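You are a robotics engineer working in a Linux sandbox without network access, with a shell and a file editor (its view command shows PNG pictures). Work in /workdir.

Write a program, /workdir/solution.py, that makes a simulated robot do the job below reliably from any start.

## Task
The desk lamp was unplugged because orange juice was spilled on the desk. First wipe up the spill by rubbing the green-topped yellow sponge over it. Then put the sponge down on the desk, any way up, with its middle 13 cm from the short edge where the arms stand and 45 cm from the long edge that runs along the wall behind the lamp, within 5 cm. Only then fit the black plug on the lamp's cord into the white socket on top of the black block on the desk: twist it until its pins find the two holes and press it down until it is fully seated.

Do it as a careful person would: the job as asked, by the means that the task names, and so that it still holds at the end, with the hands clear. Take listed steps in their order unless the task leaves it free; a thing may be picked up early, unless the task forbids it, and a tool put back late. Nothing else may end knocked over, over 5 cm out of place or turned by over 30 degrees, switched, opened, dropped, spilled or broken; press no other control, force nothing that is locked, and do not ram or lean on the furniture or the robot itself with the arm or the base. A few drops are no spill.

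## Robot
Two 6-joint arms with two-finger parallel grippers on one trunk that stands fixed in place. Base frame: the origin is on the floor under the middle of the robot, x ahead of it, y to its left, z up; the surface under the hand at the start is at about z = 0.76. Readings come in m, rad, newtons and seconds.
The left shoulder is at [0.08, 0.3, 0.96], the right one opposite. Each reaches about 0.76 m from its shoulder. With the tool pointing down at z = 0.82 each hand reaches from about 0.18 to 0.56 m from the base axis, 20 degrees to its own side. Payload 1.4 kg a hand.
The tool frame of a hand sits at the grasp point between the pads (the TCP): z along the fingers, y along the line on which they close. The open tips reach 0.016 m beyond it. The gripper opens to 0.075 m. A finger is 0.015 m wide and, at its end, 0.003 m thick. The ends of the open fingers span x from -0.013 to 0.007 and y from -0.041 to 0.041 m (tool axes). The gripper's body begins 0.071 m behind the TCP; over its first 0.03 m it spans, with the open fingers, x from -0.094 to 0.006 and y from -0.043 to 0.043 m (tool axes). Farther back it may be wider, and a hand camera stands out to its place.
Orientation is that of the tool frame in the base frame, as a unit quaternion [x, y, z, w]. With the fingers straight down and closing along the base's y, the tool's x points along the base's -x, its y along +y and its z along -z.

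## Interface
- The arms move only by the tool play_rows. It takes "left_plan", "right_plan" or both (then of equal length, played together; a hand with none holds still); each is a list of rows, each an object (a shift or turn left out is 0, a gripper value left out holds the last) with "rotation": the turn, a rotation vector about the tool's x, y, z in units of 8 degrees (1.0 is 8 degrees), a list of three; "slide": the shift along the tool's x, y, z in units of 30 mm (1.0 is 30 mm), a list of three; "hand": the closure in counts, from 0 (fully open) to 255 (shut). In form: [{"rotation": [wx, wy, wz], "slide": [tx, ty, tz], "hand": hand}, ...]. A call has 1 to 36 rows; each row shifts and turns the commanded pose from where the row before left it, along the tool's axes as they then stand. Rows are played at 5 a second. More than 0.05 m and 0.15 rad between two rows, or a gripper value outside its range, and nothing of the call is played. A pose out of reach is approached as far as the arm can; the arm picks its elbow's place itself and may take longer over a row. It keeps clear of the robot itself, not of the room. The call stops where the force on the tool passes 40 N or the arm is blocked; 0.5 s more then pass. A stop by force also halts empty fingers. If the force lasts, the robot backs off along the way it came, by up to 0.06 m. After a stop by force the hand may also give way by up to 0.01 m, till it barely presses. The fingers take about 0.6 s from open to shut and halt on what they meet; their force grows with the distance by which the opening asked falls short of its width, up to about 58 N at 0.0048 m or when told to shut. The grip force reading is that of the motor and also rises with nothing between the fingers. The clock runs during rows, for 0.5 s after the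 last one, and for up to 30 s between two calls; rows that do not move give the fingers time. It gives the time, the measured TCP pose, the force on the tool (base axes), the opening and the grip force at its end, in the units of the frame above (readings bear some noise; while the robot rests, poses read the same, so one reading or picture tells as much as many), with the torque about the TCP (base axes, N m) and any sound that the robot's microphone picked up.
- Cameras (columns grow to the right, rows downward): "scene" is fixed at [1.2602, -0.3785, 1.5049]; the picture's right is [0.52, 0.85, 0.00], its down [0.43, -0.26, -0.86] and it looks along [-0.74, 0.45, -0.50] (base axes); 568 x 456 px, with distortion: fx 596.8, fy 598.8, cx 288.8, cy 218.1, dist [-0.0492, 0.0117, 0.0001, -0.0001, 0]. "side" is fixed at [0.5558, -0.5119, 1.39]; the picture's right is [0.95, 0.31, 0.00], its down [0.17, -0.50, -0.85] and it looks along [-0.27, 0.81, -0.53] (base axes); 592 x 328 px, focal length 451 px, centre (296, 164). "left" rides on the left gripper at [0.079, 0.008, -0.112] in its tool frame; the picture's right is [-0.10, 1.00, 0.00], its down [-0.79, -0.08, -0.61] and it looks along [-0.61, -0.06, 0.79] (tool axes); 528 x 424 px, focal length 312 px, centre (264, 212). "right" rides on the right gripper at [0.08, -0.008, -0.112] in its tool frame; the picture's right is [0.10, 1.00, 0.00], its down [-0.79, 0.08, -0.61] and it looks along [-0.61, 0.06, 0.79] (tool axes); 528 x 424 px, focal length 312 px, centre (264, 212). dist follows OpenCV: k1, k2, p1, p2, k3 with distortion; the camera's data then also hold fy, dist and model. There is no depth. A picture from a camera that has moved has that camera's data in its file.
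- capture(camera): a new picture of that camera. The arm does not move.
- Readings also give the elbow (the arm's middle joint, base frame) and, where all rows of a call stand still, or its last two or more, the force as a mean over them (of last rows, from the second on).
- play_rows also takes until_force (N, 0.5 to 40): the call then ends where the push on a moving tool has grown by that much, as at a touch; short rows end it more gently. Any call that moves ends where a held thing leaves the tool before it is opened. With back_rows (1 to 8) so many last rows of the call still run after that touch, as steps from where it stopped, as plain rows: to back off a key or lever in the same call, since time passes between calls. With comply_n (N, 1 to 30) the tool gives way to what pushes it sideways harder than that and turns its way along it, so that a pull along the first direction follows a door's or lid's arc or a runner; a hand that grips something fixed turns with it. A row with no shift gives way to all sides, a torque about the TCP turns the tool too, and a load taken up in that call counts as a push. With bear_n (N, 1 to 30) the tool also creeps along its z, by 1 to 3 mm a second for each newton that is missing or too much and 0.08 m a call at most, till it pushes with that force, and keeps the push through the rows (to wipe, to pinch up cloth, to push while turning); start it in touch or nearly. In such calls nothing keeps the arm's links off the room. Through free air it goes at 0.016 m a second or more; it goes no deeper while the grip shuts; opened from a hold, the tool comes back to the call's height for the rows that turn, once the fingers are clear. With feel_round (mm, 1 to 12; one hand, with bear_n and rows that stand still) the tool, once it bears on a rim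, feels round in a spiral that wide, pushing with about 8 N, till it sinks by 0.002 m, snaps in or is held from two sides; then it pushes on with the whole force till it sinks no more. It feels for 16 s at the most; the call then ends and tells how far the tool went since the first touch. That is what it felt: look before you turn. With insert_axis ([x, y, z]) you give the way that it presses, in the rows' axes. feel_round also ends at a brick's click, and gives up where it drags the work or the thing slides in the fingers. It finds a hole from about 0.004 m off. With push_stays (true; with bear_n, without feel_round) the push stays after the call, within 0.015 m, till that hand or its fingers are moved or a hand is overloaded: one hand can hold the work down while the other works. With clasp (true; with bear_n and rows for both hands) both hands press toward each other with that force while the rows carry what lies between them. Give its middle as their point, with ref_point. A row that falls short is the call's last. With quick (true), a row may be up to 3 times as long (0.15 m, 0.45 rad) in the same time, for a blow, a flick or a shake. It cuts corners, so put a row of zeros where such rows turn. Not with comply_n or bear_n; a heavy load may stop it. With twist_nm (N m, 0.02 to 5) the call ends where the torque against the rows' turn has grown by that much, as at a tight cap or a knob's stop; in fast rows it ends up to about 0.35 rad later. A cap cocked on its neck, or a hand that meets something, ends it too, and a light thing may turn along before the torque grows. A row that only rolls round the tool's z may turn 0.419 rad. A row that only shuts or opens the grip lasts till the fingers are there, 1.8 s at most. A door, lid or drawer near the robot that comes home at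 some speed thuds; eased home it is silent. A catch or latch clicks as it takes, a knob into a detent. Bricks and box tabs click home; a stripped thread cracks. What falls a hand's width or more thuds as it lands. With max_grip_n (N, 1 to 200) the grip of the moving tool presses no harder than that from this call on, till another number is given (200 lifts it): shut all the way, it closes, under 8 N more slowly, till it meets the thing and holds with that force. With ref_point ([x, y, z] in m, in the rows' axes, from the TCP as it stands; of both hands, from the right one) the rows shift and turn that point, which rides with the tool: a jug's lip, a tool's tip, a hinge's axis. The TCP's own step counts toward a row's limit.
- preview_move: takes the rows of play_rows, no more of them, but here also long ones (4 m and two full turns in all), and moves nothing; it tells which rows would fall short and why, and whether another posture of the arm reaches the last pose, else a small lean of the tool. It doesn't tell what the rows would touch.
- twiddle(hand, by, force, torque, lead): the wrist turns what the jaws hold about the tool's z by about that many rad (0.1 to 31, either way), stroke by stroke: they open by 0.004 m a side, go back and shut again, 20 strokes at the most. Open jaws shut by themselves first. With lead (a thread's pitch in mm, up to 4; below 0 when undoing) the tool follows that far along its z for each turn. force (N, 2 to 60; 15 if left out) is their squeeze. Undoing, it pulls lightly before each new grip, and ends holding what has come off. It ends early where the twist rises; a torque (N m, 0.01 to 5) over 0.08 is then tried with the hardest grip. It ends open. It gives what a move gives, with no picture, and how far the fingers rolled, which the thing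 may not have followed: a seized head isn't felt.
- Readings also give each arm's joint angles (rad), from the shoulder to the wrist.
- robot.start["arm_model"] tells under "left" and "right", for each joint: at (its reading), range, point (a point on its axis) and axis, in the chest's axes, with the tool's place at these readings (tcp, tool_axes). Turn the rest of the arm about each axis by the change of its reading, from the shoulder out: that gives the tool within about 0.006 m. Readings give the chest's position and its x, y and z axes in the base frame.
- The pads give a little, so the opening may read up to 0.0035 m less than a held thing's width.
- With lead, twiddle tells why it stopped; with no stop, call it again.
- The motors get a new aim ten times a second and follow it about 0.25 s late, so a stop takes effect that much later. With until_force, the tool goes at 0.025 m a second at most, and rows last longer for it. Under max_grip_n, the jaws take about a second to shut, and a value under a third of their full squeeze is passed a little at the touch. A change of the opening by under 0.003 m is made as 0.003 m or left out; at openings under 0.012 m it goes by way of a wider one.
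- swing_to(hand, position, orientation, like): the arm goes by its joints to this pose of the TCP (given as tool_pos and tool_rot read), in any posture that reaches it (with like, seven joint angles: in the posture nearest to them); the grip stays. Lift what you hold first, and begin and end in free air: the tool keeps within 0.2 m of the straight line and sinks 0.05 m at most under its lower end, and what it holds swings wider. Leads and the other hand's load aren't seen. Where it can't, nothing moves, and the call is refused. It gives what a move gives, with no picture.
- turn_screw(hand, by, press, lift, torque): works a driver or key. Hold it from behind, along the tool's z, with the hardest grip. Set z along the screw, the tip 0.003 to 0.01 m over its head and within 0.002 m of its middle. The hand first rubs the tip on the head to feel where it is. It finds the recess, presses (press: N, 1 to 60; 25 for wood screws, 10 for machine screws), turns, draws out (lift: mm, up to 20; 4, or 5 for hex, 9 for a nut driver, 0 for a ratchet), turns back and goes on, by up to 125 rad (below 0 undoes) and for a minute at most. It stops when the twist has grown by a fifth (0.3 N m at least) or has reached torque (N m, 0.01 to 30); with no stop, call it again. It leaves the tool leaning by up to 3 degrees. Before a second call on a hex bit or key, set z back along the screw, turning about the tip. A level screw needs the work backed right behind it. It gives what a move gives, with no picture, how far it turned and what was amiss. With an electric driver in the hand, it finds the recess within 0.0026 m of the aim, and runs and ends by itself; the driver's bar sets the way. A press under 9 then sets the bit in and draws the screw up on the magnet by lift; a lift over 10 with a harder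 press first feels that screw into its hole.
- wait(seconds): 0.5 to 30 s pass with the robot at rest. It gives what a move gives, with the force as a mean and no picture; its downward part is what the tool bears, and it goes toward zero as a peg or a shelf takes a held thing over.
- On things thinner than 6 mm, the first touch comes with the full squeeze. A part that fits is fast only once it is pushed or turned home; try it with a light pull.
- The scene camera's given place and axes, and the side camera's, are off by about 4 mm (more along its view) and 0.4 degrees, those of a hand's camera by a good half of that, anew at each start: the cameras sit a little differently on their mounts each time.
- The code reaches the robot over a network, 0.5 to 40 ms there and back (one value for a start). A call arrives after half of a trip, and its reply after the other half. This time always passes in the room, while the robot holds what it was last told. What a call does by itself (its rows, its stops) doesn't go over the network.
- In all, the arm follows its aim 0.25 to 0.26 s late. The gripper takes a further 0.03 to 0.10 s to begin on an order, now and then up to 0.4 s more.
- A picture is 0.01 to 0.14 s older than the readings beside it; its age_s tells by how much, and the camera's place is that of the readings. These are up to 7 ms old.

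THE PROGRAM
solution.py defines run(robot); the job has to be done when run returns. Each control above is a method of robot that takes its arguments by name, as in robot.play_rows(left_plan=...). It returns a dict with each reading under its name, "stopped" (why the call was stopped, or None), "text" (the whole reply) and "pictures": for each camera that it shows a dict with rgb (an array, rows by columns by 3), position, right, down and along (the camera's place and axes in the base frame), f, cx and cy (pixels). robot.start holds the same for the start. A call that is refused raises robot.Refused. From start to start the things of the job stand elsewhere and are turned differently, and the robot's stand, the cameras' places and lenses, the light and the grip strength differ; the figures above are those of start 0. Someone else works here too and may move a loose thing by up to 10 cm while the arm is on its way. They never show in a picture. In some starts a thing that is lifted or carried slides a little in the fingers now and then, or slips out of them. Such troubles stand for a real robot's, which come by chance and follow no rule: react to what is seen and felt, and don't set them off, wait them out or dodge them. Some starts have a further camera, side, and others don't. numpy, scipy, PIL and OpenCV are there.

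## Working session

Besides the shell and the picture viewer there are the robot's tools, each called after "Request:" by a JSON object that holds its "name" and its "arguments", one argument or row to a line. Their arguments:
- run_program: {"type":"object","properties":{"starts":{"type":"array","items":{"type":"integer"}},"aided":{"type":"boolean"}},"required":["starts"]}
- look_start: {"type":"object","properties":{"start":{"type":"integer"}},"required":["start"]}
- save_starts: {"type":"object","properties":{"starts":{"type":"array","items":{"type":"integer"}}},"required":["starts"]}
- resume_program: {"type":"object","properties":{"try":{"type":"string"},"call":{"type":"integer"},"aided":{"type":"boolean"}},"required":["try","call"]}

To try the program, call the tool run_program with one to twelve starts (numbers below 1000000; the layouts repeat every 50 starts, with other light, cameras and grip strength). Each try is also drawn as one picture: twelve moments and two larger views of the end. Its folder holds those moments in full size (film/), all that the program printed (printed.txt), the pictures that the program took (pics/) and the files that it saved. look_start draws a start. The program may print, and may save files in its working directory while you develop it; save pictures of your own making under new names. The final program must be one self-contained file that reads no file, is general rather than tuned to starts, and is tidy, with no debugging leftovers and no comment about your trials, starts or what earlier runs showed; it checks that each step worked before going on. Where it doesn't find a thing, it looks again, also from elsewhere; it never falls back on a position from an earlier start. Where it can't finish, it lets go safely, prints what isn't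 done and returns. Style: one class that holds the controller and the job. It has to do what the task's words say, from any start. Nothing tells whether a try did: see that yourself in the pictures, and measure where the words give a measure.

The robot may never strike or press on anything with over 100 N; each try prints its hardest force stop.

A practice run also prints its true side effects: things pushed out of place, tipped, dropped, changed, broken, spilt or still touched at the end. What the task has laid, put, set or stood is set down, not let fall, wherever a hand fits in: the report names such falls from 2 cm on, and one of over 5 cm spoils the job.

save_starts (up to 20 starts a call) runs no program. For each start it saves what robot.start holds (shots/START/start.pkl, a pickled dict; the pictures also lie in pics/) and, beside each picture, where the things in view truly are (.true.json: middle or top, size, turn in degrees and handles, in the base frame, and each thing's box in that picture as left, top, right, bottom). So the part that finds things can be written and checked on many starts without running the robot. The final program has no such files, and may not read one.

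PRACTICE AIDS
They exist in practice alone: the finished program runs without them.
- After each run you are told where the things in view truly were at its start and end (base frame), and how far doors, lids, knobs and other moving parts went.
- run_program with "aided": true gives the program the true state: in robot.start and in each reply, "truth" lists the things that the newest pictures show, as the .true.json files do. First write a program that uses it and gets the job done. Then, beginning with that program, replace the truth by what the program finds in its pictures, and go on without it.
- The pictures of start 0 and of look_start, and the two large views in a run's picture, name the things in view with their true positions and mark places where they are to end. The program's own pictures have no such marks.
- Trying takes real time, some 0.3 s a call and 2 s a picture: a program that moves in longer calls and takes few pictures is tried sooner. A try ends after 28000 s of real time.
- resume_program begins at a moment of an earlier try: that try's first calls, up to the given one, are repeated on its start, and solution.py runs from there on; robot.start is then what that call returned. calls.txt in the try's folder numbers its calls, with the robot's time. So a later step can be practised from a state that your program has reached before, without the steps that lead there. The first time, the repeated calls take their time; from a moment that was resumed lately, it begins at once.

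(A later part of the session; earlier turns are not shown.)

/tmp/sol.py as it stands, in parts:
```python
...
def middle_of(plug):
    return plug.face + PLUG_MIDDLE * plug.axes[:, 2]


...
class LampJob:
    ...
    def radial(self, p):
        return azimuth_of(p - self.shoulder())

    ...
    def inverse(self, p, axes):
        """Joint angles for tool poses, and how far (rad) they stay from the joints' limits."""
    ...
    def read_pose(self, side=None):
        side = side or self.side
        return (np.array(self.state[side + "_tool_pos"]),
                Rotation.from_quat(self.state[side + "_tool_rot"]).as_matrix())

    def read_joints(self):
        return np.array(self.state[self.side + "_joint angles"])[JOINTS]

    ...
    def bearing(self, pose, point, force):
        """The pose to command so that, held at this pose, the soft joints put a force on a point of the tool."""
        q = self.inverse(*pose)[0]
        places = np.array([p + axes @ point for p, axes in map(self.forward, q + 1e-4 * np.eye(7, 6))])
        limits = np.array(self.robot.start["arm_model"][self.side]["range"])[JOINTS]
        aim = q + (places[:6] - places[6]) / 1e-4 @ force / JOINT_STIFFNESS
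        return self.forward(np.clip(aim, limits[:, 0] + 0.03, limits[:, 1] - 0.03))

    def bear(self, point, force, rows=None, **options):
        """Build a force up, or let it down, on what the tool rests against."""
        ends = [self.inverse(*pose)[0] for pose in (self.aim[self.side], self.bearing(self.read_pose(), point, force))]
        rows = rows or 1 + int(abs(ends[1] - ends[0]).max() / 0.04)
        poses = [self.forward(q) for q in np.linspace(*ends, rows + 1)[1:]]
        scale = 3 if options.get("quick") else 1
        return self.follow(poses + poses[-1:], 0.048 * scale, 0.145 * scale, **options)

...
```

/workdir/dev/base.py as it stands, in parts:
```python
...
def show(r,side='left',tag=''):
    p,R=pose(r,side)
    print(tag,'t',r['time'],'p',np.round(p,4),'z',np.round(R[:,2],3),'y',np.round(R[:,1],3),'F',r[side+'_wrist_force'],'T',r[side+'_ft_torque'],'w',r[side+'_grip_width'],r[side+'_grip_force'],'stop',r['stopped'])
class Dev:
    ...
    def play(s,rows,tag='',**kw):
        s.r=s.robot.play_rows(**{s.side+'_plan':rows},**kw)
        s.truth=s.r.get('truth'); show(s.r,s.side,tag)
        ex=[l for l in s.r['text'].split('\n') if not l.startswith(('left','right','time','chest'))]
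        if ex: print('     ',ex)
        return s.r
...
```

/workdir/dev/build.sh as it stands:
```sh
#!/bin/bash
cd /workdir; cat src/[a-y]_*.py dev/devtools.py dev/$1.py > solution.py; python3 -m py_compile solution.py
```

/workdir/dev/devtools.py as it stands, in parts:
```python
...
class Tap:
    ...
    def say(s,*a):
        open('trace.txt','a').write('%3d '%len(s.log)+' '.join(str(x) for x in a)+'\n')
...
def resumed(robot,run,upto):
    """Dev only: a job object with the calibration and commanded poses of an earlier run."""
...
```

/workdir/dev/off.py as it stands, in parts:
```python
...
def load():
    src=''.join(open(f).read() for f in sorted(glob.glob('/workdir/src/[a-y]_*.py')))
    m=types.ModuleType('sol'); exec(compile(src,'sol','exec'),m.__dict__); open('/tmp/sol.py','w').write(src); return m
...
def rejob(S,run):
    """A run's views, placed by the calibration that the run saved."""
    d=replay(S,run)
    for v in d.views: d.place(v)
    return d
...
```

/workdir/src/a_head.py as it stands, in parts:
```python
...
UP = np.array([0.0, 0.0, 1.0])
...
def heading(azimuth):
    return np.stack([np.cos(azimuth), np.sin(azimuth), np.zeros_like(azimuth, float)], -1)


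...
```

```bash
cd /workdir && python3 dev/rep.py 041; python3 dev/rep.py 041 3 15 | grep -v "sponge\|juice\|wiped\|put"; python3 dev/rep.py 041 20 | tail -n +9; ls -la runs/041_start21 | head
```

```text
3 : P(t2 m0.87) J13.1 S W put J0.0 P(t1 m0.89) take(50 1.00) a1.00 a1.00 s(4,1,13) s(2,-2,-8 slip) p15 p20 !blocked p26 !blocked p31 !blocked p35 !blocked p38 gap0.6 | calls 157
6 : P(t1 m0.83) J43.2 S W put J1.5 S W put J0.0 P(t1 m0.79) take(50 1.00) a0.97 a0.97 s(2,-0,12) s(-2,-1,-13) p15 snap p20 gap1.1 | calls 184
9 : P(t5 m0.74) J19.2 S W put J0.0 P(t6 m0.72) take(50 1.00) a0.95 a0.95 s(-1,0,12) s(2,-0,-13 slip) p15 p20 snap p26 gap0.4 | calls 163
10 : P(t10 m0.83) J29.4 S W put J0.0 P(t9 m0.83) take(50 0.97) a0.95 a0.95 s(-0,-0,14) s(-1,-3,-14) p15 p20 snap p26 gap0.3 | calls 144
13 : P(t3 m0.71) J43.3 S W put J0.0 P(t1 m0.68) take(50 1.00) a0.97 a0.97 s(-1,-1,11) s(-3,-2,-14) p15 p20 snap p26 gap0.5 | calls 157
14 : P(t2 m0.78) J42.5 S W put J0.0 P(t2 m0.76) take(50 1.00) a0.99 a0.99 s(-0,1,13) s(3,-4,-11 slip) p15 p20 p26 snap p31 gap0.1 | calls 161
15 : P(t1 m0.79) J21.4 S W put J0.0 P(t1 m0.79) take(50 1.00) a0.99 a0.99 s(1,-1,13) s(-6,-3,-9) p15 p20 !blocked p26 !blocked p31 !blocked p35 !blocked p38 gap0.2 | calls 153
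17 : P(t6 m0.85) J42.0 S W put J0.0 P(t7 m0.84) take(50 0.95) a0.96 a0.96 s(1,-0,11) s(5,2,-12 slip) p15 p20 p26 snap p31 gap0.7 | calls 159
19 : P(t1 m0.77) J23.7 S W put J0.0 P(t1 m0.79) take(50 1.00) a1.00 a1.00 s(0,-0,10) s(-3,-2,-12) p15 p20 snap p26 gap0.5 | calls 146
20 : P(t5 m0.63) J43.0 S W put J0.0 P(t4 m0.61) take(63 0.84) a0.96 a0.96 s(2,0,13) s(0,-3,-0) s(-1,-2,-1) s(-4,-5,-13) p15 p20 !blocked p26 !blocked p31 !blocked p35 !force p38 gap4.2 take(75 0.97) !force p15 !blocked p20 snap p26 gap0.6 | calls 215
21 :  | calls 19
23 : P(t1 m0.83) J20.0 S W put J0.0 P(t1 m0.83) take(63 0.92) a0.92 a0.92 s(-0,-1,14) s(-2,-4,-15) p15 p20 snap p26 gap0.4 | calls 160
== 3
 36 plug [535.6 231.7 776.7] tilt 2 pins 158 match 0.87 sure 0.40 n3 ([0.546, 0.23, 0.789], -26.0, 2)
100 plug [535.4 231.4 777.0] tilt 1 pins 150 match 0.89 sure 0.34 n5 ([0.546, 0.23, 0.789], -26.0, 2)
100 take True 50 merit 1.00
114 took p [527.4 232.9 815.0] az -20 lean 51 F [-1.6, 1.3, 1.8] w 0.0245 ([0.548, 0.231, 0.79], -26.0, 2)
119 inspect [-2.4 -0.0 2.1] [0.1 -0.8 3.7] 0.57
120 attitude 1.00 tilt 0
120 attitude 1.00 tilt 0
128 sight off [3.7 1.2 12.8] slip 0 track [-1.0 0.6 -0.2] p [564.3 382.4 872.5] az 7 lean 50 F [-1.0, -1.3, 3.0] w 0.0241 ([0.584, 0.38, 0.848], 0.0, 0)
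137 sight off [2.2 -1.5 -8.4] slip 1 track [-1.4 -1.5 -0.6] p [557.1 380.1 851.1] az 8 lean 49 F [-0.4, -0.1, 1.8] w 0.0241 ([0.578, 0.38, 0.826], 0.0, 4)
138 press 15 [3.0, 0.5, 13.7]
139 press 20 [5.5, 0.6, 17.0]
140 ! stopped in row 4 (left hand): the arm was blocked; the commanded pose []
140 press 26 [-3.0, -0.5, 3.3]
141 ! stopped in row 4 (left hand): the arm was blocked; the commanded pose []
141 press 31 [-11.7, -2.1, 11.2]
142 ! stopped in row 4 (left hand): the arm was blocked; the commanded pose []
142 press 35 [-12.5, -2.6, 8.7]
143 ! stopped in row 4 (left hand): the arm was blocked; the commanded pose []
143 press 38 [-14.7, -4.8, 11.4]
157 gap 0.6 match 0.52 p [471.0 375.9 864.4] az -0 lean 55 F [-0.5, -0.2, 1.6] w 0.0749 ([0.581, 0.38, 0.819], 0.0, 2)

== 15
 41 plug [582.9 171.4 778.2] tilt 1 pins 129 match 0.79 sure 0.75 n4 ([0.597, 0.178, 0.789], -45.0, 0)
 99 plug [580.9 170.8 778.4] tilt 1 pins 128 match 0.79 sure 0.83 n4 ([0.597, 0.178, 0.789], -45.0, 0)
 99 take True 50 merit 1.00
112 took p [572.5 172.3 815.3] az -42 lean 51 F [-4.1, 1.3, 1.1] w 0.0238 ([0.597, 0.178, 0.79], -45.0, 1)
117 inspect [-0.5 0.6 0.8] [0.5 0.8 6.7] 0.64
118 attitude 0.99 tilt 0
118 attitude 0.99 tilt 0
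124 sight off [0.8 -0.8 13.1] slip 0 track [-3.2 -1.0 0.4] p [561.7 373.6 873.3] az 3 lean 51 F [-0.4, -0.4, 2.7] w 0.0238 ([0.585, 0.38, 0.847], 0.0, 1)
133 sight off [-6.2 -2.8 -9.0] slip 0 track [-3.5 -3.3 0.1] p [555.5 372.3 851.3] az 3 lean 50 F [-0.8, 0.3, 3.5] w 0.0238 ([0.578, 0.38, 0.826], 0.0, 4)
134 press 15 [0.7, 1.1, 12.6]
135 press 20 [2.6, 1.5, 17.6]
136 ! stopped in row 4 (left hand): the arm was blocked; the commanded pose []
136 press 26 [-6.2, -1.2, 3.7]
137 ! stopped in row 4 (left hand): the arm was blocked; the commanded pose []
137 press 31 [-15.1, -1.6, 12.8]
138 ! stopped in row 4 (left hand): the arm was blocked; the commanded pose []
138 press 35 [-11.2, -1.2, 7.6]
139 ! stopped in row 4 (left hand): the arm was blocked; the commanded pose []
139 press 38 [-14.6, -2.9, 9.5]
153 gap 0.2 match 0.58 p [471.4 368.6 867.7] az -1 lean 55 F [-0.1, -0.7, 1.8] w 0.0751 ([0.581, 0.38, 0.818], 0.0, 2)

 88 juice 0.0 cm2 
107 plug [590.6 327.0 776.6] tilt 4 pins 122 match 0.61 sure 0.49 n5 ([0.59, 0.333, 0.789], 140.0, 1)
107 take True 63 merit 0.84
120 took p [585.1 325.8 813.2] az -8 lean 62 F [-2.4, 1.5, 2.0] w 0.0241 ([0.597, 0.331, 0.79], 142.0, 6)
126 inspect [-2.1 -0.7 4.0] [-6.9 5.6 20.5] 0.72
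127 attitude 0.96 tilt 0
127 attitude 0.96 tilt 0
134 sight off [1.6 0.1 12.8] slip 0 track 0 p [672.2 317.1 869.8] az 30 lean 71 F [-3.4, 0.0, 2.1] w 0.0241 ([0.685, 0.331, 0.848], 179.0, 5)
140 sight off [0.0 -2.8 -0.5] slip 0 track 0 p [670.4 314.9 856.5] az 28 lean 71 F [0.6, -0.1, 1.0] w 0.0241 ([0.683, 0.331, 0.835], 178.0, 5)
148 sight off [-0.7 -2.2 -0.6] slip 0 track 0 p [669.6 315.3 856.4] az 29 lean 71 F [2.1, -1.0, 1.7] w 0.0241 ([0.683, 0.329, 0.835], 178.0, 4)
157 sight off [-4.3 -5.3 -12.8] slip 0 track 0 p [666.1 314.3 844.4] az 28 lean 70 F [-0.2, 0.0, 2.6] w 0.0241 ([0.679, 0.33, 0.823], 180.0, 2)
158 press 15 [1.7, 0.0, 12.7]
159 press 20 [0.2, -0.7, 17.6]
160 ! stopped in row 4 (left hand): the arm was blocked; the commanded pose []
160 press 26 [-13.5, 0.3, 7.5]
161 ! stopped in row 4 (left hand): the arm was blocked; the commanded pose []
161 press 31 [-13.1, 2.1, 6.4]
162 ! stopped in row 4 (left hand): the arm was blocked; the commanded pose []
162 press 35 [-4.2, 1.1, 6.3]
163 ! stopped in row 5 (left hand): the force on the tool passed its limit a []
163 press 38 [-17.3, 1.2, 4.4]
177 gap 4.2 match 0.63 p [609.1 327.9 886.2] az -8 lean 64 F [1.8, 0.8, 0.5] w 0.0751 ([0.68, 0.33, 0.82], 180.0, 1)
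177 take True 75 merit 0.97
196 took p [677.8 323.5 846.3] az 10 lean 81 F [-4.0, -0.8, 3.0] w 0.0231 ([0.68, 0.33, 0.82], 180.0, 1)
199 ! stopped in row 4 (left hand): the force on the tool passed its limit a []
199 press 15 [-3.4, 0.4, 1.4]
200 ! stopped in row 13 (left hand): the arm was blocked; the commanded pose []
200 press 20 [-8.2, -0.4, 4.8]
201 ! stopped in row 4 (left hand): the arm was blocked; the commanded pose ['heard: snap']
201 press 26 [23.4, 0.8, 0.9]
215 gap 0.6 match 0.74 p [593.8 329.0 872.1] az -8 lean 60 F [-0.2, -0.1, 1.5] w 0.0751 ([0.679, 0.33, 0.816], 180.0, 2)

total 24660
drwxr-xr-x   4 agent agent     4096 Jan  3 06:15 .
drwxr-xr-x 115 agent agent     4096 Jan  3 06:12 ..
-rw-r--r--   1 agent agent     1662 Jan  1  1970 calls.txt
drwxr-xr-x   2 agent agent     4096 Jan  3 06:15 film
-rw-r--r--   1 agent agent  1099924 Jan  1  1970 film.png
-rw-r--r--   1 agent agent 24007763 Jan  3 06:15 log.pkl
drwxr-xr-x   2 agent agent     4096 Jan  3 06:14 pics
-rw-r--r--   1 agent agent      112 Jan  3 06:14 printed.txt
-rw-r--r--   1 agent agent   106646 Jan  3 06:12 solution.py
```

```bash
cd /workdir && grep -l "bear_n\|feel_round" dev/*.py; grep -n "bear_n\|feel_round" dev/*.py | cut -c1-220; grep -l "feel_round\|bear_n" runs/*/calls.txt | head -20; sed -n 136,146p runs/041_start3/calls.txt | cut -c1-250
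```

```text
dev/e15.py
dev/e15.py:12:        d.play([d.aim[d.side]]*10,bear_n=30,insert_axis=down); st('creep',True)
136 162.3 s play_rows
137 164.1 s play_rows
138 165.8 s play_rows
139 167.4 s play_rows
140 168.9 s play_rows
141 169.8 s play_rows
142 171.1 s play_rows
143 172.3 s play_rows
144 173.4 s play_rows
145 174.3 s play_rows
146 175.8 s play_rows
```

```bash
cd /workdir && cat dev/off.py; cat > /tmp/t60.py <<'E'
import pickle,sys,numpy as np
np.set_printoptions(precision=1,suppress=True,linewidth=200,floatmode='fixed')
start,log,cal=pickle.load(open('/workdir/runs/%s/log.pkl'%sys.argv[1],'rb'))
a,b=int(sys.argv[2]),int(sys.argv[3])
for i,(name,k,r) in enumerate(log):
    if a<=i+1<=b and name=='play_rows':
        side='left' if 'left_plan' in k else 'right'
        t=[t for t in r.get('truth') or [] if t['name']=='lamp plug']
        print(i+1,len(k[side+'_plan']),{x:y for x,y in k.items() if 'plan' not in x},'t',r['time'],np.array(r[side+'_tool_pos'])*1000,r[side+'_wrist_force'],r[side+'_ft_torque'],t and (t[0]['centre'],t[0].get('tilt')),(r['stopped'] or '')[:300])
E
python3 /tmp/t60.py 041_start3 130 146; python3 /tmp/t60.py 041_start20 194 203
```

```text
"""Offline helpers: build the class from src and wrap a fake robot."""
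import pickle, glob, json, types, numpy as np, cv2, sys
def load():
    src=''.join(open(f).read() for f in sorted(glob.glob('/workdir/src/[a-y]_*.py')))
    m=types.ModuleType('sol'); exec(compile(src,'sol','exec'),m.__dict__); open('/tmp/sol.py','w').write(src); return m
class Fake:
    class Refused(Exception): pass
    def __init__(s,start): s.start=pickle.load(open(f'/workdir/shots/{start}/start.pkl','rb')) if isinstance(start,int) else start
def truth(s):
    T={}
    for c in ('scene','side','left','right'):
        try: t=json.load(open(f'/workdir/shots/{s}/pics/000_{c}.true.json'))['things']
        except OSError: continue
        for x in t: T.setdefault(x['name'],x)
    return T
def replay(S,run,side=None,upto=None):
    """A job object with the hand views of a run (no calibration yet)."""
    start,log,*cal=pickle.load(open(f'/workdir/runs/{run}/log.pkl','rb'))
    f=Fake(start); d=S.LampJob(f); d.log=log; vars(d).update(cal[0] if cal else {})
    for i,(name,k,r) in enumerate(log[:upto]):
        if name=='capture' and k['camera'] in ('left','right'):
            d.side=k['camera']; f.capture=lambda camera,r=r:r; v=d.look(); v.truth={t['name']:t for t in r.get('truth',[])}; v.call=i+1
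        elif name=='note': d.notes=getattr(d,'notes',[])+[(len(d.views),k)]
        elif name!='capture': d.state=r
    return d
def show(ims,n,sc=1,out='/tmp/m.png',gamma=1):
    ims=[cv2.resize(np.clip(255*(np.clip(i,0,255)/255.)**gamma,0,255).astype(np.uint8),None,fx=sc,fy=sc,interpolation=cv2.INTER_CUBIC if sc>1 else cv2.INTER_AREA) for i in ims]
    ims=[np.dstack([i]*3) if i.ndim==2 else i[...,::-1] for i in ims]
    H=max(i.shape[0] for i in ims); W=max(i.shape[1] for i in ims)
    ims=[cv2.copyMakeBorder(np.ascontiguousarray(i),0,H-i.shape[0],0,W-i.shape[1],0) for i in ims]
    while len(ims)%n: ims.append(np.zeros_like(ims[0]))
    cv2.imwrite(out,np.vstack([np.hstack(ims[k:k+n]) for k in range(0,len(ims),n)]))
RUNS=['021_start%d'%s for s in (0,1,2,4,7,8,9,10,12,13,18,20)]+['022_start%d'%s for s in (29,30,31,32,36,40,43,45)]
def job(S,run,marks=range(2,7)):
    """Replayed and calibrated job (calibration cached)."""
    import os
    d=replay(S,run)
    d.n=int(run.split('start')[1]); d.T={}
    for v in d.views:
        for k,t in v.truth.items(): d.T.setdefault(k,t)
    f=f'/tmp/cal_{run}.pkl'
    if not os.path.exists(f):
        sock=np.array(d.T['desk socket']['centre']); sock[2]=S.SOCKET_Z; d.socket=sock; d.desk_azimuth=np.radians(d.T['desk socket']['yaw'])
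        for i in marks:
            if d.mark_socket(d.views[i],d.socket,0.06): d.calibrate()
        pickle.dump((d.joint_error,d.camera_error,d.socket,d.desk_azimuth),open(f,'wb'))
    d.joint_error,d.camera_error,d.socket,d.desk_azimuth=pickle.load(open(f,'rb'))
    for v in d.views: d.place(v)
    return d
def true_plug(S,t,off=0):
    """Truth as (face, axes); the sign of a lying plug's tilt follows from the pins' direction table."""
    yaw,tilt=np.radians(t['yaw']),np.radians(t['tilt']); return np.array(t['centre'])+off,yaw,tilt
def draw_plug(S,v,face,axes,n=150,half=0.05,pins=True):
    c=face+0.01*axes[:,2]; x=S.project(v,c); r=half*v.focal[0]/np.linalg.norm(c-v.p)
    im=255*(S.sample(v.rgb,x-np.stack(np.meshgrid(np.linspace(-r,r,n),np.linspace(-r,r,n)),-1)).clip(0,255)/255)**0.7
    P=S.plug_contour(v,face,axes)[0]
    Q=np.array([face+axes@[k*S.PIN_OFFSET,0,-z] for k in (-1,1) for z in (0.008,0.013,0.019)])
    for pts,col in ((P,(0,255,0)),(Q,(0,160,255))):
        for u in np.rint(((x-S.project(v,pts))/r+1)/2*(n-1)).astype(int):
            if 0<=u.min() and u.max()<n-1: im[u[1]:u[1]+1+(pts is Q),u[0]:u[0]+1+(pts is Q)]=col
    return im
def rejob(S,run):
    """A run's views, placed by the calibration that the run saved."""
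    d=replay(S,run)
    for v in d.views: d.place(v)
    return d
def fit_views(S,d,views,guess):
    fits=[S.fit_plug(views,st,[0.01]*3+[0.3]*3+[0.0004],play=0.0012) for st in S.search_plug(views,np.array(guess),0.015,S.DESK_Z)]
    plug=max(fits,key=lambda f:f.match); S.roll_plug(views,plug,lambda pins:-abs(pins[:,2])); plug.cord=S.trace_cord(views,plug,d.desk_axes()[0]); return plug
def dots(S,v,pts,col=(0,255,0)):
    im=(255*(v.rgb.clip(0,255)/255)**0.7)
    for u in np.rint(S.project(v,pts)).astype(int): cv2.circle(im,(int(u[0]),int(u[1])),1,col,-1)
    return im[::-1,::-1]
130 8 {} t 144.2 [571.2 384.5 875.1] [-0.3, -0.6, 1.7] [-0.01, 0.03, 0.01] ([0.581, 0.38, 0.842], 1) 
131 7 {} t 146.2 [571.3 385.4 873.4] [0.8, 0.0, 2.4] [-0.02, 0.05, 0.01] ([0.581, 0.381, 0.84], 0) 
132 7 {} t 148.1 [569.8 384.5 872.2] [0.1, -1.1, 1.7] [-0.03, 0.05, 0.05] ([0.579, 0.379, 0.839], 1) 
133 3 {} t 149.2 [570.7 384.5 865.9] [0.7, 0.7, 1.7] [-0.02, 0.07, 0.04] ([0.58, 0.38, 0.833], 1) 
134 21 {} t 153.9 [567.2 383.1 859.8] [2.3, 0.3, 4.1] [-0.08, -0.14, -0.05] ([0.578, 0.38, 0.828], 4) 
135 13 {} t 157.1 [564.2 383.8 855.0] [1.9, -0.1, 9.6] [0.0, -0.02, 0.02] ([0.578, 0.38, 0.826], 4) 
136 6 {} t 158.8 [567.3 382.9 859.6] [-0.4, -0.1, 1.8] [-0.03, 0.03, -0.03] ([0.578, 0.38, 0.826], 4) 
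138 7 {'quick': False} t 161.0 [564.0 382.9 853.6] [3.0, 0.5, 13.7] [0.04, 0.0, -0.03] ([0.578, 0.38, 0.826], 4) 
139 4 {'quick': False} t 162.3 [561.6 383.4 847.4] [5.5, 0.6, 17.0] [0.03, 0.04, 0.04] ([0.579, 0.38, 0.824], 3) 
140 4 {'quick': True} t 164.1 [569.7 384.4 855.6] [-3.0, -0.5, 3.3] [0.07, 0.06, 0.06] ([0.58, 0.38, 0.823], 1) stopped in row 4 (left hand): the arm was blocked; the commanded pose is now the measured one
141 4 {'quick': True} t 165.8 [569.2 384.3 853.2] [-11.7, -2.1, 11.2] [0.01, 0.3, 0.14] ([0.58, 0.38, 0.821], 1) stopped in row 4 (left hand): the arm was blocked; the commanded pose is now the measured one
142 4 {'quick': True} t 167.4 [569.2 384.4 851.9] [-12.5, -2.6, 8.7] [0.2, 0.05, 0.14] ([0.581, 0.38, 0.82], 2) stopped in row 4 (left hand): the arm was blocked; the commanded pose is now the measured one
143 4 {'quick': True} t 168.9 [567.9 385.0 850.2] [-14.7, -4.8, 11.4] [0.24, 0.04, 0.25] ([0.581, 0.38, 0.819], 2) stopped in row 4 (left hand): the arm was blocked; the commanded pose is now the measured one
144 2 {} t 169.8 [569.0 385.3 851.2] [-2.4, -1.7, 2.1] [0.17, -0.12, 0.1] ([0.581, 0.38, 0.819], 2) 
145 3 {} t 171.1 [556.0 383.0 834.5] [-2.1, -0.6, 1.3] [-0.01, -0.15, -0.04] ([0.581, 0.38, 0.819], 2) 
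146 3 {} t 172.3 [515.7 377.7 827.4] [2.7, 0.7, -2.8] [0.02, -0.1, -0.01] ([0.581, 0.38, 0.819], 2) 
194 5 {} t 241.1 [679.2 327.1 845.3] [-4.8, -0.5, 2.0] [-0.01, -0.1, 0.0] ([0.68, 0.33, 0.82], 1) 
196 2 {'max_grip_n': 200} t 242.3 [679.2 328.0 845.4] [-4.0, -0.8, 3.0] [-0.06, 0.1, -0.02] ([0.68, 0.33, 0.82], 1) 
198 18 {} t 246.5 [680.0 326.9 837.8] [-22.8, -0.7, 18.9] [-0.17, -0.06, -0.3] ([0.681, 0.33, 0.819], 2) 
199 4 {'quick': False} t 247.9 [680.7 327.1 844.6] [-3.4, 0.4, 1.4] [0.03, -0.54, -0.05] ([0.68, 0.33, 0.819], 1) stopped in row 4 (left hand): the force on the tool passed its limit at 40 N (the readings are from after the stop); the commanded pose is now the measured one
200 13 {'quick': False} t 251.6 [678.3 326.1 844.1] [-8.2, -0.4, 4.8] [-0.05, -0.21, -0.09] ([0.679, 0.33, 0.819], 2) stopped in row 13 (left hand): the arm was blocked; the commanded pose is now the measured one
201 4 {'quick': True} t 253.2 [673.5 324.4 833.7] [23.4, 0.8, 0.9] [0.23, -0.08, 0.44] ([0.679, 0.33, 0.816], 2) stopped in row 4 (left hand): the arm was blocked; the commanded pose is now the measured one
202 2 {} t 254.2 [678.1 325.9 841.6] [4.5, 1.1, 0.7] [-0.02, -0.07, -0.06] ([0.679, 0.33, 0.816], 2) 
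203 3 {} t 255.5 [676.2 325.8 836.8] [2.6, -0.6, 2.0] [-0.1, 0.36, 0.03] ([0.679, 0.33, 0.816], 2) 
```

```bash
cd /workdir && cat dev/e15.py; grep -l "insert_axis" runs/*/solution.py; for r in $(grep -l "insert_axis" runs/*/solution.py | xargs -n1 dirname); do echo == $r; tail -n 25 $r/trace.txt | cut -c1-260; tail -5 $r/printed.txt | cut -c1-300; done
```

```text
def run(robot):
    d=resumed(robot,'026_start1',70)
    try:
        hold=Record(**d.notes[-1]['hold']); S=d.socket; pt=middle_of(hold)
        def st(tag,look=False):
            t=d.state['text']
            if look: d.look()
            d.show(tag); d.say('   ',d.state['time'],[x[:40] for x in t[t.index('chest axes'):].split('\n')[1:]],'lead',np.degrees(d.inverse(*d.aim[d.side])[0]-d.read_joints()),(d.aim[d.side][0]-d.read_pose()[0])*1000)
        st('begin')
        d.bear(pt,-20*UP); d.bear(pt,-24*UP); st('pre')
        down=(d.aim[d.side][1].T@-UP).tolist()
        d.play([d.aim[d.side]]*10,bear_n=30,insert_axis=down); st('creep',True)
        d.rest(3); st('rest')
        d.rest(3); st('rest')
        for step in (1.0,2.0,4.0):
            d.bear(pt,-20*UP); st('pre'); pose=d.read_pose()
            poses=[d.bearing(pose,pt,-f*UP) for f in np.arange(20+step,41,step)]
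            d.say([ '%.0f/%.2f'%(np.linalg.norm(p-pose[0])*1000,np.linalg.norm(rotvec(A@pose[1].T))) for p,A in poses])
            d.play(poses+poses[-1:]*3); st('step %.0f'%step,True)
    finally: d.save()
runs/010_start5/solution.py
runs/015_start5/solution.py
runs/016_start5/solution.py
runs/029_start1/solution.py
runs/030_start1/solution.py
runs/031_start1/solution.py
== runs/010_start5
servo t 22.8 p [0.5699 0.3211 0.8655] az 42 lean 60 F [-0.8, 0.3, -0.1] T [0.02, -0.05, 0.07] w 0.0216 59.7 
      plug [0.58, 0.33, 0.841] 179.0 13
feel t 29.7 p [0.5769 0.3216 0.834 ] az 43 lean 66 F [0.4, -0.1, -2.8] T [0.01, -0.08, 0.03] w 0.0 46.1 stopped in row 4 (left hand): the held thing left the tool; the commanded pose is now the 
      ['the left tool went since the first touch: [-0.0079, -0.0011, -0.0252]']
      plug [0.728, 0.433, 0.419] -101.0 4
== runs/015_start5
      plug [0.58, 0.33, 0.821] -180.0 0
grip t 59.2 p [0.5823 0.3166 0.8155] az 73 lean 63 F [2.1, 2.3, 10.1] T [0.24, 0.26, -0.12] w 0.05 0.3 
      plug [0.58, 0.33, 0.821] 180.0 0
still t 61.4 p [0.5823 0.3166 0.8155] az 73 lean 63 F [2.1, 1.9, 9.2] T [0.24, 0.25, -0.09] w 0.05 0.7 
      plug [0.58, 0.33, 0.821] 180.0 0
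== runs/016_start5
      plug [0.58, 0.33, 0.821] 180.0 0
still t 79.7 p [0.571  0.3165 0.81  ] az 72 lean 70 F [-15.6, -6.4, 27.3] T [-0.11, -0.52, -0.12] w 0.049 0.1 
      plug [0.58, 0.33, 0.821] 180.0 0
back t 80.7 p [0.5714 0.3098 0.8099] az 73 lean 67 F [-3.4, 3.3, 20.5] T [0.61, -0.22, -0.09] w 0.05 0.0 
      plug [0.58, 0.33, 0.821] 180.0 0
== runs/029_start1
  1 begin off [0.6 1.3] sunk 5.4 p [522.7 378.4 855.0] az 11 lean 50 F [1.3, 0.4, 0.1] w 0.0239 ([0.531, 0.381, 0.828], 0.0, 4)
  1     85.0 []
  3 pre off [-8.5  0.4] sunk 15.4 p [514.9 377.6 842.0] az 11 lean 48 F [2.6, 1.0, 14.3] w 0.0241 ([0.531, 0.381, 0.823], 0.0, 3)
  3     87.8 []
  5 bear off [-10.1  -0.8] sunk 21.5 p [513.7 376.5 832.2] az 10 lean 47 F [-11.4, -2.1, 30.9] w 0.0239 ([0.531, 0.38, 0.82], 0.0, 2)
  5     90.8 []
  7 bear off [-10.0  -0.6] sunk 21.8 p [513.7 376.7 832.0] az 10 lean 47 F [-11.2, -2.9, 30.4] w 0.0239 ([0.531, 0.38, 0.82], 0.0, 2)
  7     93.7 []
== runs/030_start1
  1 begin off [0.6 1.3] sunk 5.4 p [522.7 378.4 855.0] az 11 lean 50 F [1.3, 0.4, 0.1] w 0.0239 ([0.531, 0.381, 0.828], 0.0, 4)
  1     85.0 [-0.1  0.4  0.0] [] lead [-0.0  0.9 -0.0  0.3  0.3  0.2]
  3 pre off [-9.1 -0.0] sunk 17.0 p [514.6 377.3 840.4] az 10 lean 47 F [1.6, 0.8, 14.2] w 0.0241 ([0.531, 0.381, 0.821], 0.0, 2)
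  3     87.7 [ 1.3 -3.1  0.4] [] lead [ 0.1  5.5  4.4 18.0  0.1  0.2]
  5 bear 24 off [-11.6  -0.4] sunk 22.2 p [512.6 377.0 833.9] az 10 lean 46 F [3.5, 0.2, 20.5] w 0.0241 ([0.53, 0.381, 0.82], 0.0, 2)
  5     88.9 [ 1.3 -1.6  1.2] [] lead [ 0.0  6.9  5.8 21.2 -0.1 -0.2]
  6   !  ['heard: snap']
  7 bear 28 off [-12.6  -0.7] sunk 26.2 p [511.7 376.6 829.1] az 11 lean 46 F [4.8, 0.8, 24.3] w 0.0241 ([0.53, 0.38, 0.817], 0.0, 2)
  7     90.1 [ 1.6 -2.4  0.1] ['heard: snap'] lead [-0.1  8.4  6.5 24.7 -0.2 -0.1]
  8   ! stopped in row 3 (left hand): the arm was blocked; the commanded pose  []
  9 bear 32 off [-1.8  0.3] sunk 16.2 p [520.2 377.3 841.9] az 10 lean 50 F [-6.2, -2.3, 10.3] w 0.0241 ([0.53, 0.38, 0.816], 0.0, 1)
  9     91.8 [0.5 4.1 1.4] ['stops so far: 1', 'stopped in row 3 (left hand): the arm was blocked; the commanded pose is now the measured one'] lead [-0.1  0.1 -0.0 -0.1 -0.2 -0.1]
 11 rest off [-1.9  0.3] sunk 17.3 p [520.3 377.3 842.3] az 10 lean 50 F [-6.4, 0.9, 3.6] w 0.0241 ([0.53, 0.38, 0.816], 0.0, 1)
 11     93.0 [-0.1 -1.1  0.0] ['stops so far: 1'] lead [-0.1  0.1  0.2 -0.5 -0.2 -0.1]
 13 unload off [-2.4  0.5] sunk 17.5 p [520.1 377.6 841.8] az 10 lean 49 F [-4.6, -1.7, 5.2] w 0.0241 ([0.53, 0.38, 0.816], 0.0, 1)
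 13     94.2 [0.9 0.4 0.7] ['stops so far: 1'] lead [ 0.1  0.6  0.8  1.1  0.0 -0.0]
== runs/031_start1
  3   !  ['heard: snap']
  4 creep p [512.3 376.9 827.9] az 11 lean 46 F [-6.5, -0.7, 31.6] w 0.0239 ([0.53, 0.38, 0.816], 0.0, 1)
  4     91.4 ['heard: snap'] lead [ 0.1  6.0  5.5 22.3  0.1  0.1] [-145.5  -25.8  -94.9]
  5 rest p [512.3 376.9 827.8] az 11 lean 46 F [-5.7, -2.0, 30.3] w 0.0239 ([0.53, 0.38, 0.816], 0.0, 1)
  5     92.6 [] lead [ 0.1  6.0  5.5 22.3  0.1  0.1] [-145.5  -25.8  -94.8]
  6 rest p [512.3 376.9 827.8] az 11 lean 46 F [-4.5, -1.7, 31.2] w 0.0239 ([0.53, 0.38, 0.816], 0.0, 1)
  6     93.7 [] lead [ 0.1  6.0  5.5 22.3  0.1  0.1] [-145.5  -25.8  -94.8]
  7 pre p [513.0 377.3 827.9] az 10 lean 47 F [-12.8, -3.4, 35.3] w 0.0239 ([0.53, 0.38, 0.816], 0.0, 1)
  7     95.1 [] lead [ 0.2  6.5  4.4 18.2  0.1  0.1] [-120.6  -21.4  -92.8]
  7 ['162/0.53', '169/0.55', '176/0.58', '184/0.60', '191/0.63', '198/0.65', '205/0.68', '212/0.70', '218/0.73', '225/0.75', '232/0.78', '239/0.80', '245/0.83', '252/0.85', '258/0.88', '265/0.90', '271/0.93', '277/0.95', '284/0.98', '290/1.00']
  8   ! stopped in row 5 (left hand): the force on the tool passed its limit a []
  9 step 1 p [520.5 377.4 841.8] az 10 lean 50 F [-6.0, -0.6, 5.2] w 0.0241 ([0.53, 0.38, 0.816], 0.0, 1)
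  9     96.5 ['stops so far: 1, the hardest at 40 N', 'stopped in row 5 (left hand): the force '] lead [ 0.0  0.1 -0.1  0.1  0.0  0.0] [0.0 0.0 0.0]
 10 pre p [513.3 376.6 831.9] az 10 lean 48 F [-1.9, 0.8, 19.6] w 0.0241 ([0.53, 0.38, 0.816], 0.0, 1)
 10     99.1 ['stops so far: 1, the hardest at 40 N'] lead [ 0.2  6.1  4.7 17.5  0.1  0.0] [-117.8  -20.8  -92.3]
 10 ['172/0.56', '186/0.61', '200/0.66', '214/0.71', '228/0.76', '242/0.82', '255/0.87', '268/0.92', '281/0.97', '294/1.02']
 11   ! stopped in row 9 (left hand): the arm was blocked; the commanded pose  []
 12 step 2 p [519.2 376.1 841.0] az 10 lean 51 F [-10.3, -2.5, 13.2] w 0.0241 ([0.53, 0.38, 0.816], 0.0, 1)
 12     101.3 ['stops so far: 2, the hardest at 40 N', 'stopped in row 9 (left hand): the arm wa'] lead [-0.1  0.0 -0.0 -0.0  0.0 -0.0] [0.0 0.0 0.0]
 13 pre p [513.0 375.8 832.7] az 10 lean 48 F [2.1, -0.5, 19.4] w 0.0239 ([0.53, 0.38, 0.816], 0.0, 1)
 13     103.9 ['stops so far: 2, the hardest at 40 N'] lead [ 0.0  5.9  5.5 16.4 -0.1 -0.0] [-120.0  -21.2  -94.9]
 13 ['187/0.61', '215/0.72', '243/0.82', '269/0.92', '295/1.02']
 14   ! stopped in row 6 (left hand): the arm was blocked; the commanded pose  []
 15 step 4 p [517.5 375.8 840.3] az 10 lean 51 F [-10.4, -1.2, 9.6] w 0.0239 ([0.53, 0.38, 0.816], 0.0, 1)
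 15     105.5 ['stops so far: 3, the hardest at 40 N', 'stopped in row 6 (left hand): the arm wa'] lead [ 0.1  0.0 -0.0 -0.0  0.2  0.1] [0.0 0.0 0.0]tail: cannot open 'runs/010_start5/trace.txt' for reading: No such file or directory
tail: cannot open 'runs/015_start5/trace.txt' for reading: No such file or directory
tail: cannot open 'runs/016_start5/trace.txt' for reading: No such file or directory
```

```bash
cd /workdir && cat > dev/e19.py <<'E'
def run(robot):
    d=resumed(robot,RUN,CALL)
    try:
        hold=Record(**[n for n in d.notes if 'hold' in n][-1]['hold']); pt=middle_of(hold); d.shut=True
        def st(tag):
            d.show(tag); d.say('   ',d.state['time'],'lead',np.degrees(d.inverse(*d.aim[d.side])[0]-d.read_joints()))
        st('begin')
        d.bear(pt,-15*UP); st('15')
        out=heading(d.radial(d.socket)); side=np.cross(UP,out)
        for f,a,b in [(19,0,0),(22,0,0),(25,0,0),(28,0,0),(30,0,0),(30,4,0),(30,0,3),(30,-4,0),(30,0,-3),(33,4,0),(33,0,3),(33,-4,0),(33,0,-3),(35,0,0)]:
            d.play([d.bearing(d.read_pose(),pt,-f*UP+a*out+b*side)],quick=True); st('%d %d %d'%(f,a,b))
            if 'snap' in d.state['text']: break
        d.bear(pt,-2*UP); st('end')
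    finally: pass
E
(cat dev/e19.py; echo "RUN,CALL='041_start3',137") > dev/x.py; bash dev/build.sh x
```

```text
(no output)
```

Request:
{"name": "resume_program", "arguments": {
  "try": "041_start3",
  "call": 137,
  "aided": true
}}

```text
start 3: the program crashed; ended at 169 s after 5 calls; force stops 0; side effects: lamp plug is still touched; picture: runs/042_start3/film.png
truly, at the start (base frame, m): sponge middle [0.372, 0.242, 0.776]; desk middle [1.185, -0.18, 0.38], turned 0.0 degrees; lamp plug middle [0.546, 0.23, 0.789], turned -26.0 degrees; desk socket middle [0.58, 0.38, 0.794], turned 0.0 degrees; coin middle [0.48, -0.185, 0.761], turned 150.0 degrees; coin middle [0.515, -0.14, 0.761], turned 50.0 degrees; magnifying glass middle [0.4, -0.26, 0.769], turned 12.0 degrees; coin middle [0.565, -0.125, 0.761], turned 100.0 degrees; coin middle [0.55, -0.18, 0.761], turned 0.0 degrees
truly, at the end (base frame, m): sponge middle [0.386, 0.003, 0.776]; desk middle [1.185, -0.18, 0.38], turned 0.0 degrees; lamp plug middle [0.58, 0.38, 0.82], turned 0.0 degrees; desk socket middle [0.58, 0.38, 0.794], turned 0.0 degrees; lamp cord middle [0.704, 0.355, 0.8]; eraser middle [0.7, 0.235, 0.766], turned 25.0 degrees; magnifying glass middle [0.4, -0.26, 0.769], turned 12.0 degrees; note checker middle [0.68, 0.07, 0.804], turned 0.0 degrees; ruler middle [0.5, -0.355, 0.761], turned 1.0 degrees; desk lamp switch middle [0.88, 0.369, 0.785], turned to 12.0 degrees (shut -12.0, open 12.0); socket block cord middle [0.58, 0.466, 0.538]; coin middle [0.48, -0.185, 0.761], turned 150.0 degrees; note checker switch middle [0.75, 0.086, 0.851], turned to -12.0 degrees (shut -12.0, open 12.0); coin middle [0.515, -0.14, 0.761], turned 50.0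 degrees; coin middle [0.55, -0.18, 0.761], turned 0.0 degrees; coin middle [0.565, -0.125, 0.761], turned 100.0 degrees
truly, parts that move: note checker switch turns from -12 (shut) to 12 (open) degrees: -12 at the start, -12 to -12 on the way, -12 at the end; desk lamp switch turns from -12 (shut) to 12 (open) degrees: 12 at the start, 12 to 12 on the way, 12 at the end
Traceback (most recent call last):
  File "solution.py", line 1922, in run
    d.play([d.bearing(d.read_pose(),pt,-f*UP+a*out+b*side)],quick=True); st('%d %d %d'%(f,a,b))
    ~~~~~~^^^^^^^^^^^^^^^^^^^^^^^^^^^^^^^^^^^^^^^^^^^^^^^^^^^^^^^^^^^^^
  File "solution.py", line 954, in play
    self.state = self.robot.play_rows(**{self.side + "_plan": rows}, **options)
                 ~~~~~~~~~~~~~~~~~~~~^^^^^^^^^^^^^^^^^^^^^^^^^^^^^^^^^^^^^^^^^^
  File "solution.py", line 1868, in call
    r=getattr(s.robot,name)(**k); s.log.append((name,k,r)); s.truth=r.get('truth') or s.truth
Refused: row 1 steps farther than a row can; nothing moved
```

```bash
cd /workdir && cat runs/$(ls runs | tail -1)/trace.txt | cut -c1-170; sed -n 128,140p runs/041_start3/calls.txt
```

```text
  0 begin p [559.7 381.6 846.9] az 8 lean 50 F [-3.0, -0.5, 3.3] w 0.0241 ([0.58, 0.38, 0.823], 0.0, 1)
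  0     164.1 lead [ 0.1  0.0 -0.1  0.0 -0.0 -0.0]
  1 15 p [553.7 380.2 838.2] az 8 lean 48 F [2.6, 1.0, 13.9] w 0.0241 ([0.58, 0.38, 0.821], 0.0, 1)
  1     166.3 lead [-0.2  4.9  4.1 13.2  0.0 -0.2]
  2 19 0 0 p [551.6 379.9 834.3] az 8 lean 47 F [-1.4, 0.3, 17.8] w 0.0241 ([0.579, 0.38, 0.82], 0.0, 2)
  2     167.2 lead [-0.0  6.4  5.3 17.0  0.3  0.2]
  3 22 0 0 p [550.8 379.9 831.9] az 9 lean 46 F [5.6, 1.7, 21.6] w 0.0241 ([0.579, 0.38, 0.82], 0.0, 2)
  3     167.9 lead [-0.0  7.5  5.6 20.3  0.4  0.1]
  4   ! stopped in row 1 (left hand): the arm was blocked; the commanded pose  []
  4 25 0 0 p [559.3 381.3 844.1] az 8 lean 50 F [-4.3, -1.9, 7.2] w 0.0241 ([0.58, 0.38, 0.82], 0.0, 1)
  4     169.1 lead [-0.1 -0.1  0.1 -0.0  0.1  0.1]
128 146.2 s play_rows
129 148.1 s play_rows
130 149.2 s play_rows
131 153.9 s play_rows
132 157.1 s play_rows
133 158.8 s play_rows
134 158.8 s capture
135 161.0 s play_rows
136 162.3 s play_rows
137 164.1 s play_rows
138 165.8 s play_rows
139 167.4 s play_rows
140 168.9 s play_rows
```

```bash
cd /workdir && cat > dev/e19.py <<'E'
def run(robot):
    d=resumed(robot,RUN,CALL)
    hold=Record(**[n for n in d.notes if 'hold' in n][-1]['hold']); pt=middle_of(hold); d.shut=True
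    def st(tag):
        d.show(tag+' t%.1f'%d.state['time'])
    st('begin')
    out=heading(d.radial(d.socket)); side=np.cross(UP,out)
    way=-UP+BIAS*out
    for f in (28,34,40,44,44):
        d.bear(pt,15*way); st('15')
        d.bear(pt,19*way); st('19')
        if 'snap' in d.state['text']: break
        d.bear(pt,f*way,1+(f>34),quick=True); st('%d'%f)
        if 'snap' in d.state['text']: break
    d.bear(pt,-2*UP); st('end')
E
(cat dev/e19.py; echo "RUN,CALL,BIAS='041_start3',134,0.15") > dev/x.py; bash dev/build.sh x
```

```text
(no output)
```

Request:
{"name": "resume_program", "arguments": {
  "try": "041_start3",
  "call": 134,
  "aided": true
}}

```text
start 3: the program ran to its end; ended at 168 s after 7 calls; force stops 0; side effects: lamp plug is still touched; picture: runs/043_start3/film.png
truly, at the start (base frame, m): sponge middle [0.372, 0.242, 0.776]; desk middle [1.185, -0.18, 0.38], turned 0.0 degrees; lamp plug middle [0.546, 0.23, 0.789], turned -26.0 degrees; desk socket middle [0.58, 0.38, 0.794], turned 0.0 degrees; coin middle [0.48, -0.185, 0.761], turned 150.0 degrees; coin middle [0.515, -0.14, 0.761], turned 50.0 degrees; magnifying glass middle [0.4, -0.26, 0.769], turned 12.0 degrees; coin middle [0.565, -0.125, 0.761], turned 100.0 degrees; coin middle [0.55, -0.18, 0.761], turned 0.0 degrees
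truly, at the end (base frame, m): sponge middle [0.386, 0.003, 0.776]; desk middle [1.185, -0.18, 0.38], turned 0.0 degrees; lamp plug middle [0.58, 0.38, 0.816], turned 0.0 degrees; desk socket middle [0.58, 0.38, 0.794], turned 0.0 degrees; lamp cord middle [0.705, 0.355, 0.8]; eraser middle [0.7, 0.235, 0.766], turned 25.0 degrees; magnifying glass middle [0.4, -0.26, 0.769], turned 12.0 degrees; note checker middle [0.68, 0.07, 0.804], turned 0.0 degrees; ruler middle [0.5, -0.355, 0.761], turned 1.0 degrees; desk lamp switch middle [0.88, 0.369, 0.785], turned to 12.0 degrees (shut -12.0, open 12.0); socket block cord middle [0.58, 0.466, 0.538]; coin middle [0.48, -0.185, 0.761], turned 150.0 degrees; note checker switch middle [0.75, 0.086, 0.851], turned to -12.0 degrees (shut -12.0, open 12.0); coin middle [0.515, -0.14, 0.761], turned 50.0 degrees; coin middle [0.55, -0.18, 0.761], turned 0.0 degrees; coin middle [0.565, -0.125, 0.761], turned 100.0 degrees
truly, parts that move: note checker switch turns from -12 (shut) to 12 (open) degrees: -12 at the start, -12 to -12 on the way, -12 at the end; desk lamp switch turns from -12 (shut) to 12 (open) degrees: 12 at the start, 12 to 12 on the way, 12 at the end
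```

```bash
cd /workdir && cat runs/$(ls runs | tail -1)/trace.txt | cut -c1-170
```

```text
  0 begin t158.8 p [557.1 380.1 851.1] az 8 lean 49 F [-0.4, -0.1, 1.8] w 0.0241 ([0.578, 0.38, 0.826], 0.0, 4)
  1 15 t160.7 p [554.0 380.0 845.8] az 8 lean 48 F [-2.0, 0.7, 12.2] w 0.0241 ([0.578, 0.38, 0.826], 0.0, 4)
  2 19 t161.8 p [553.0 379.9 843.7] az 8 lean 47 F [0.4, 1.6, 15.7] w 0.0241 ([0.578, 0.38, 0.826], 0.0, 4)
  3 28 t162.7 p [550.2 380.2 830.0] az 8 lean 46 F [3.1, -0.1, 20.5] w 0.0241 ([0.579, 0.38, 0.82], 0.0, 2)
  4 15 t164.5 p [555.0 381.6 838.7] az 8 lean 48 F [-2.8, -0.7, 15.7] w 0.0241 ([0.579, 0.38, 0.82], 0.0, 2)
  5 19 t165.6 p [554.5 381.2 837.3] az 8 lean 47 F [-0.3, -0.2, 16.7] w 0.0241 ([0.579, 0.38, 0.82], 0.0, 2)
  6   ! stopped in row 2 (left hand): the arm was blocked; the commanded pose  ['heard: snap']
  6 34 t167.1 p [558.2 381.2 839.2] az 8 lean 51 F [-10.0, -1.7, 9.9] w 0.0241 ([0.58, 0.38, 0.816], 0.0, 1)
  7 end t168.1 p [557.9 380.3 839.1] az 8 lean 50 F [-3.9, -0.4, 4.6] w 0.0241 ([0.58, 0.38, 0.816], 0.0, 1)
```

```bash
cd /workdir && cat > /tmp/t61.py <<'E'
import sys; sys.path.insert(0,'/workdir/dev')
from off import *
np.set_printoptions(precision=3,suppress=True)
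S=load(); d=rejob(S,sys.argv[1])
print([(v.call) for v in d.views])
ims=[]
for v in d.views[int(sys.argv[2]):int(sys.argv[3])]:
    ims.append(v.rgb[::-1,::-1])
show(ims,4,0.6,gamma=0.7)
E
python3 /tmp/t61.py 041_start21 6 18
```

```text
[4, 7, 10, 13, 16, 19, 22, 25, 30, 33, 36, 40, 43, 48, 51, 54, 57, 60, 63, 67, 72, 75, 78, 82, 85]
```

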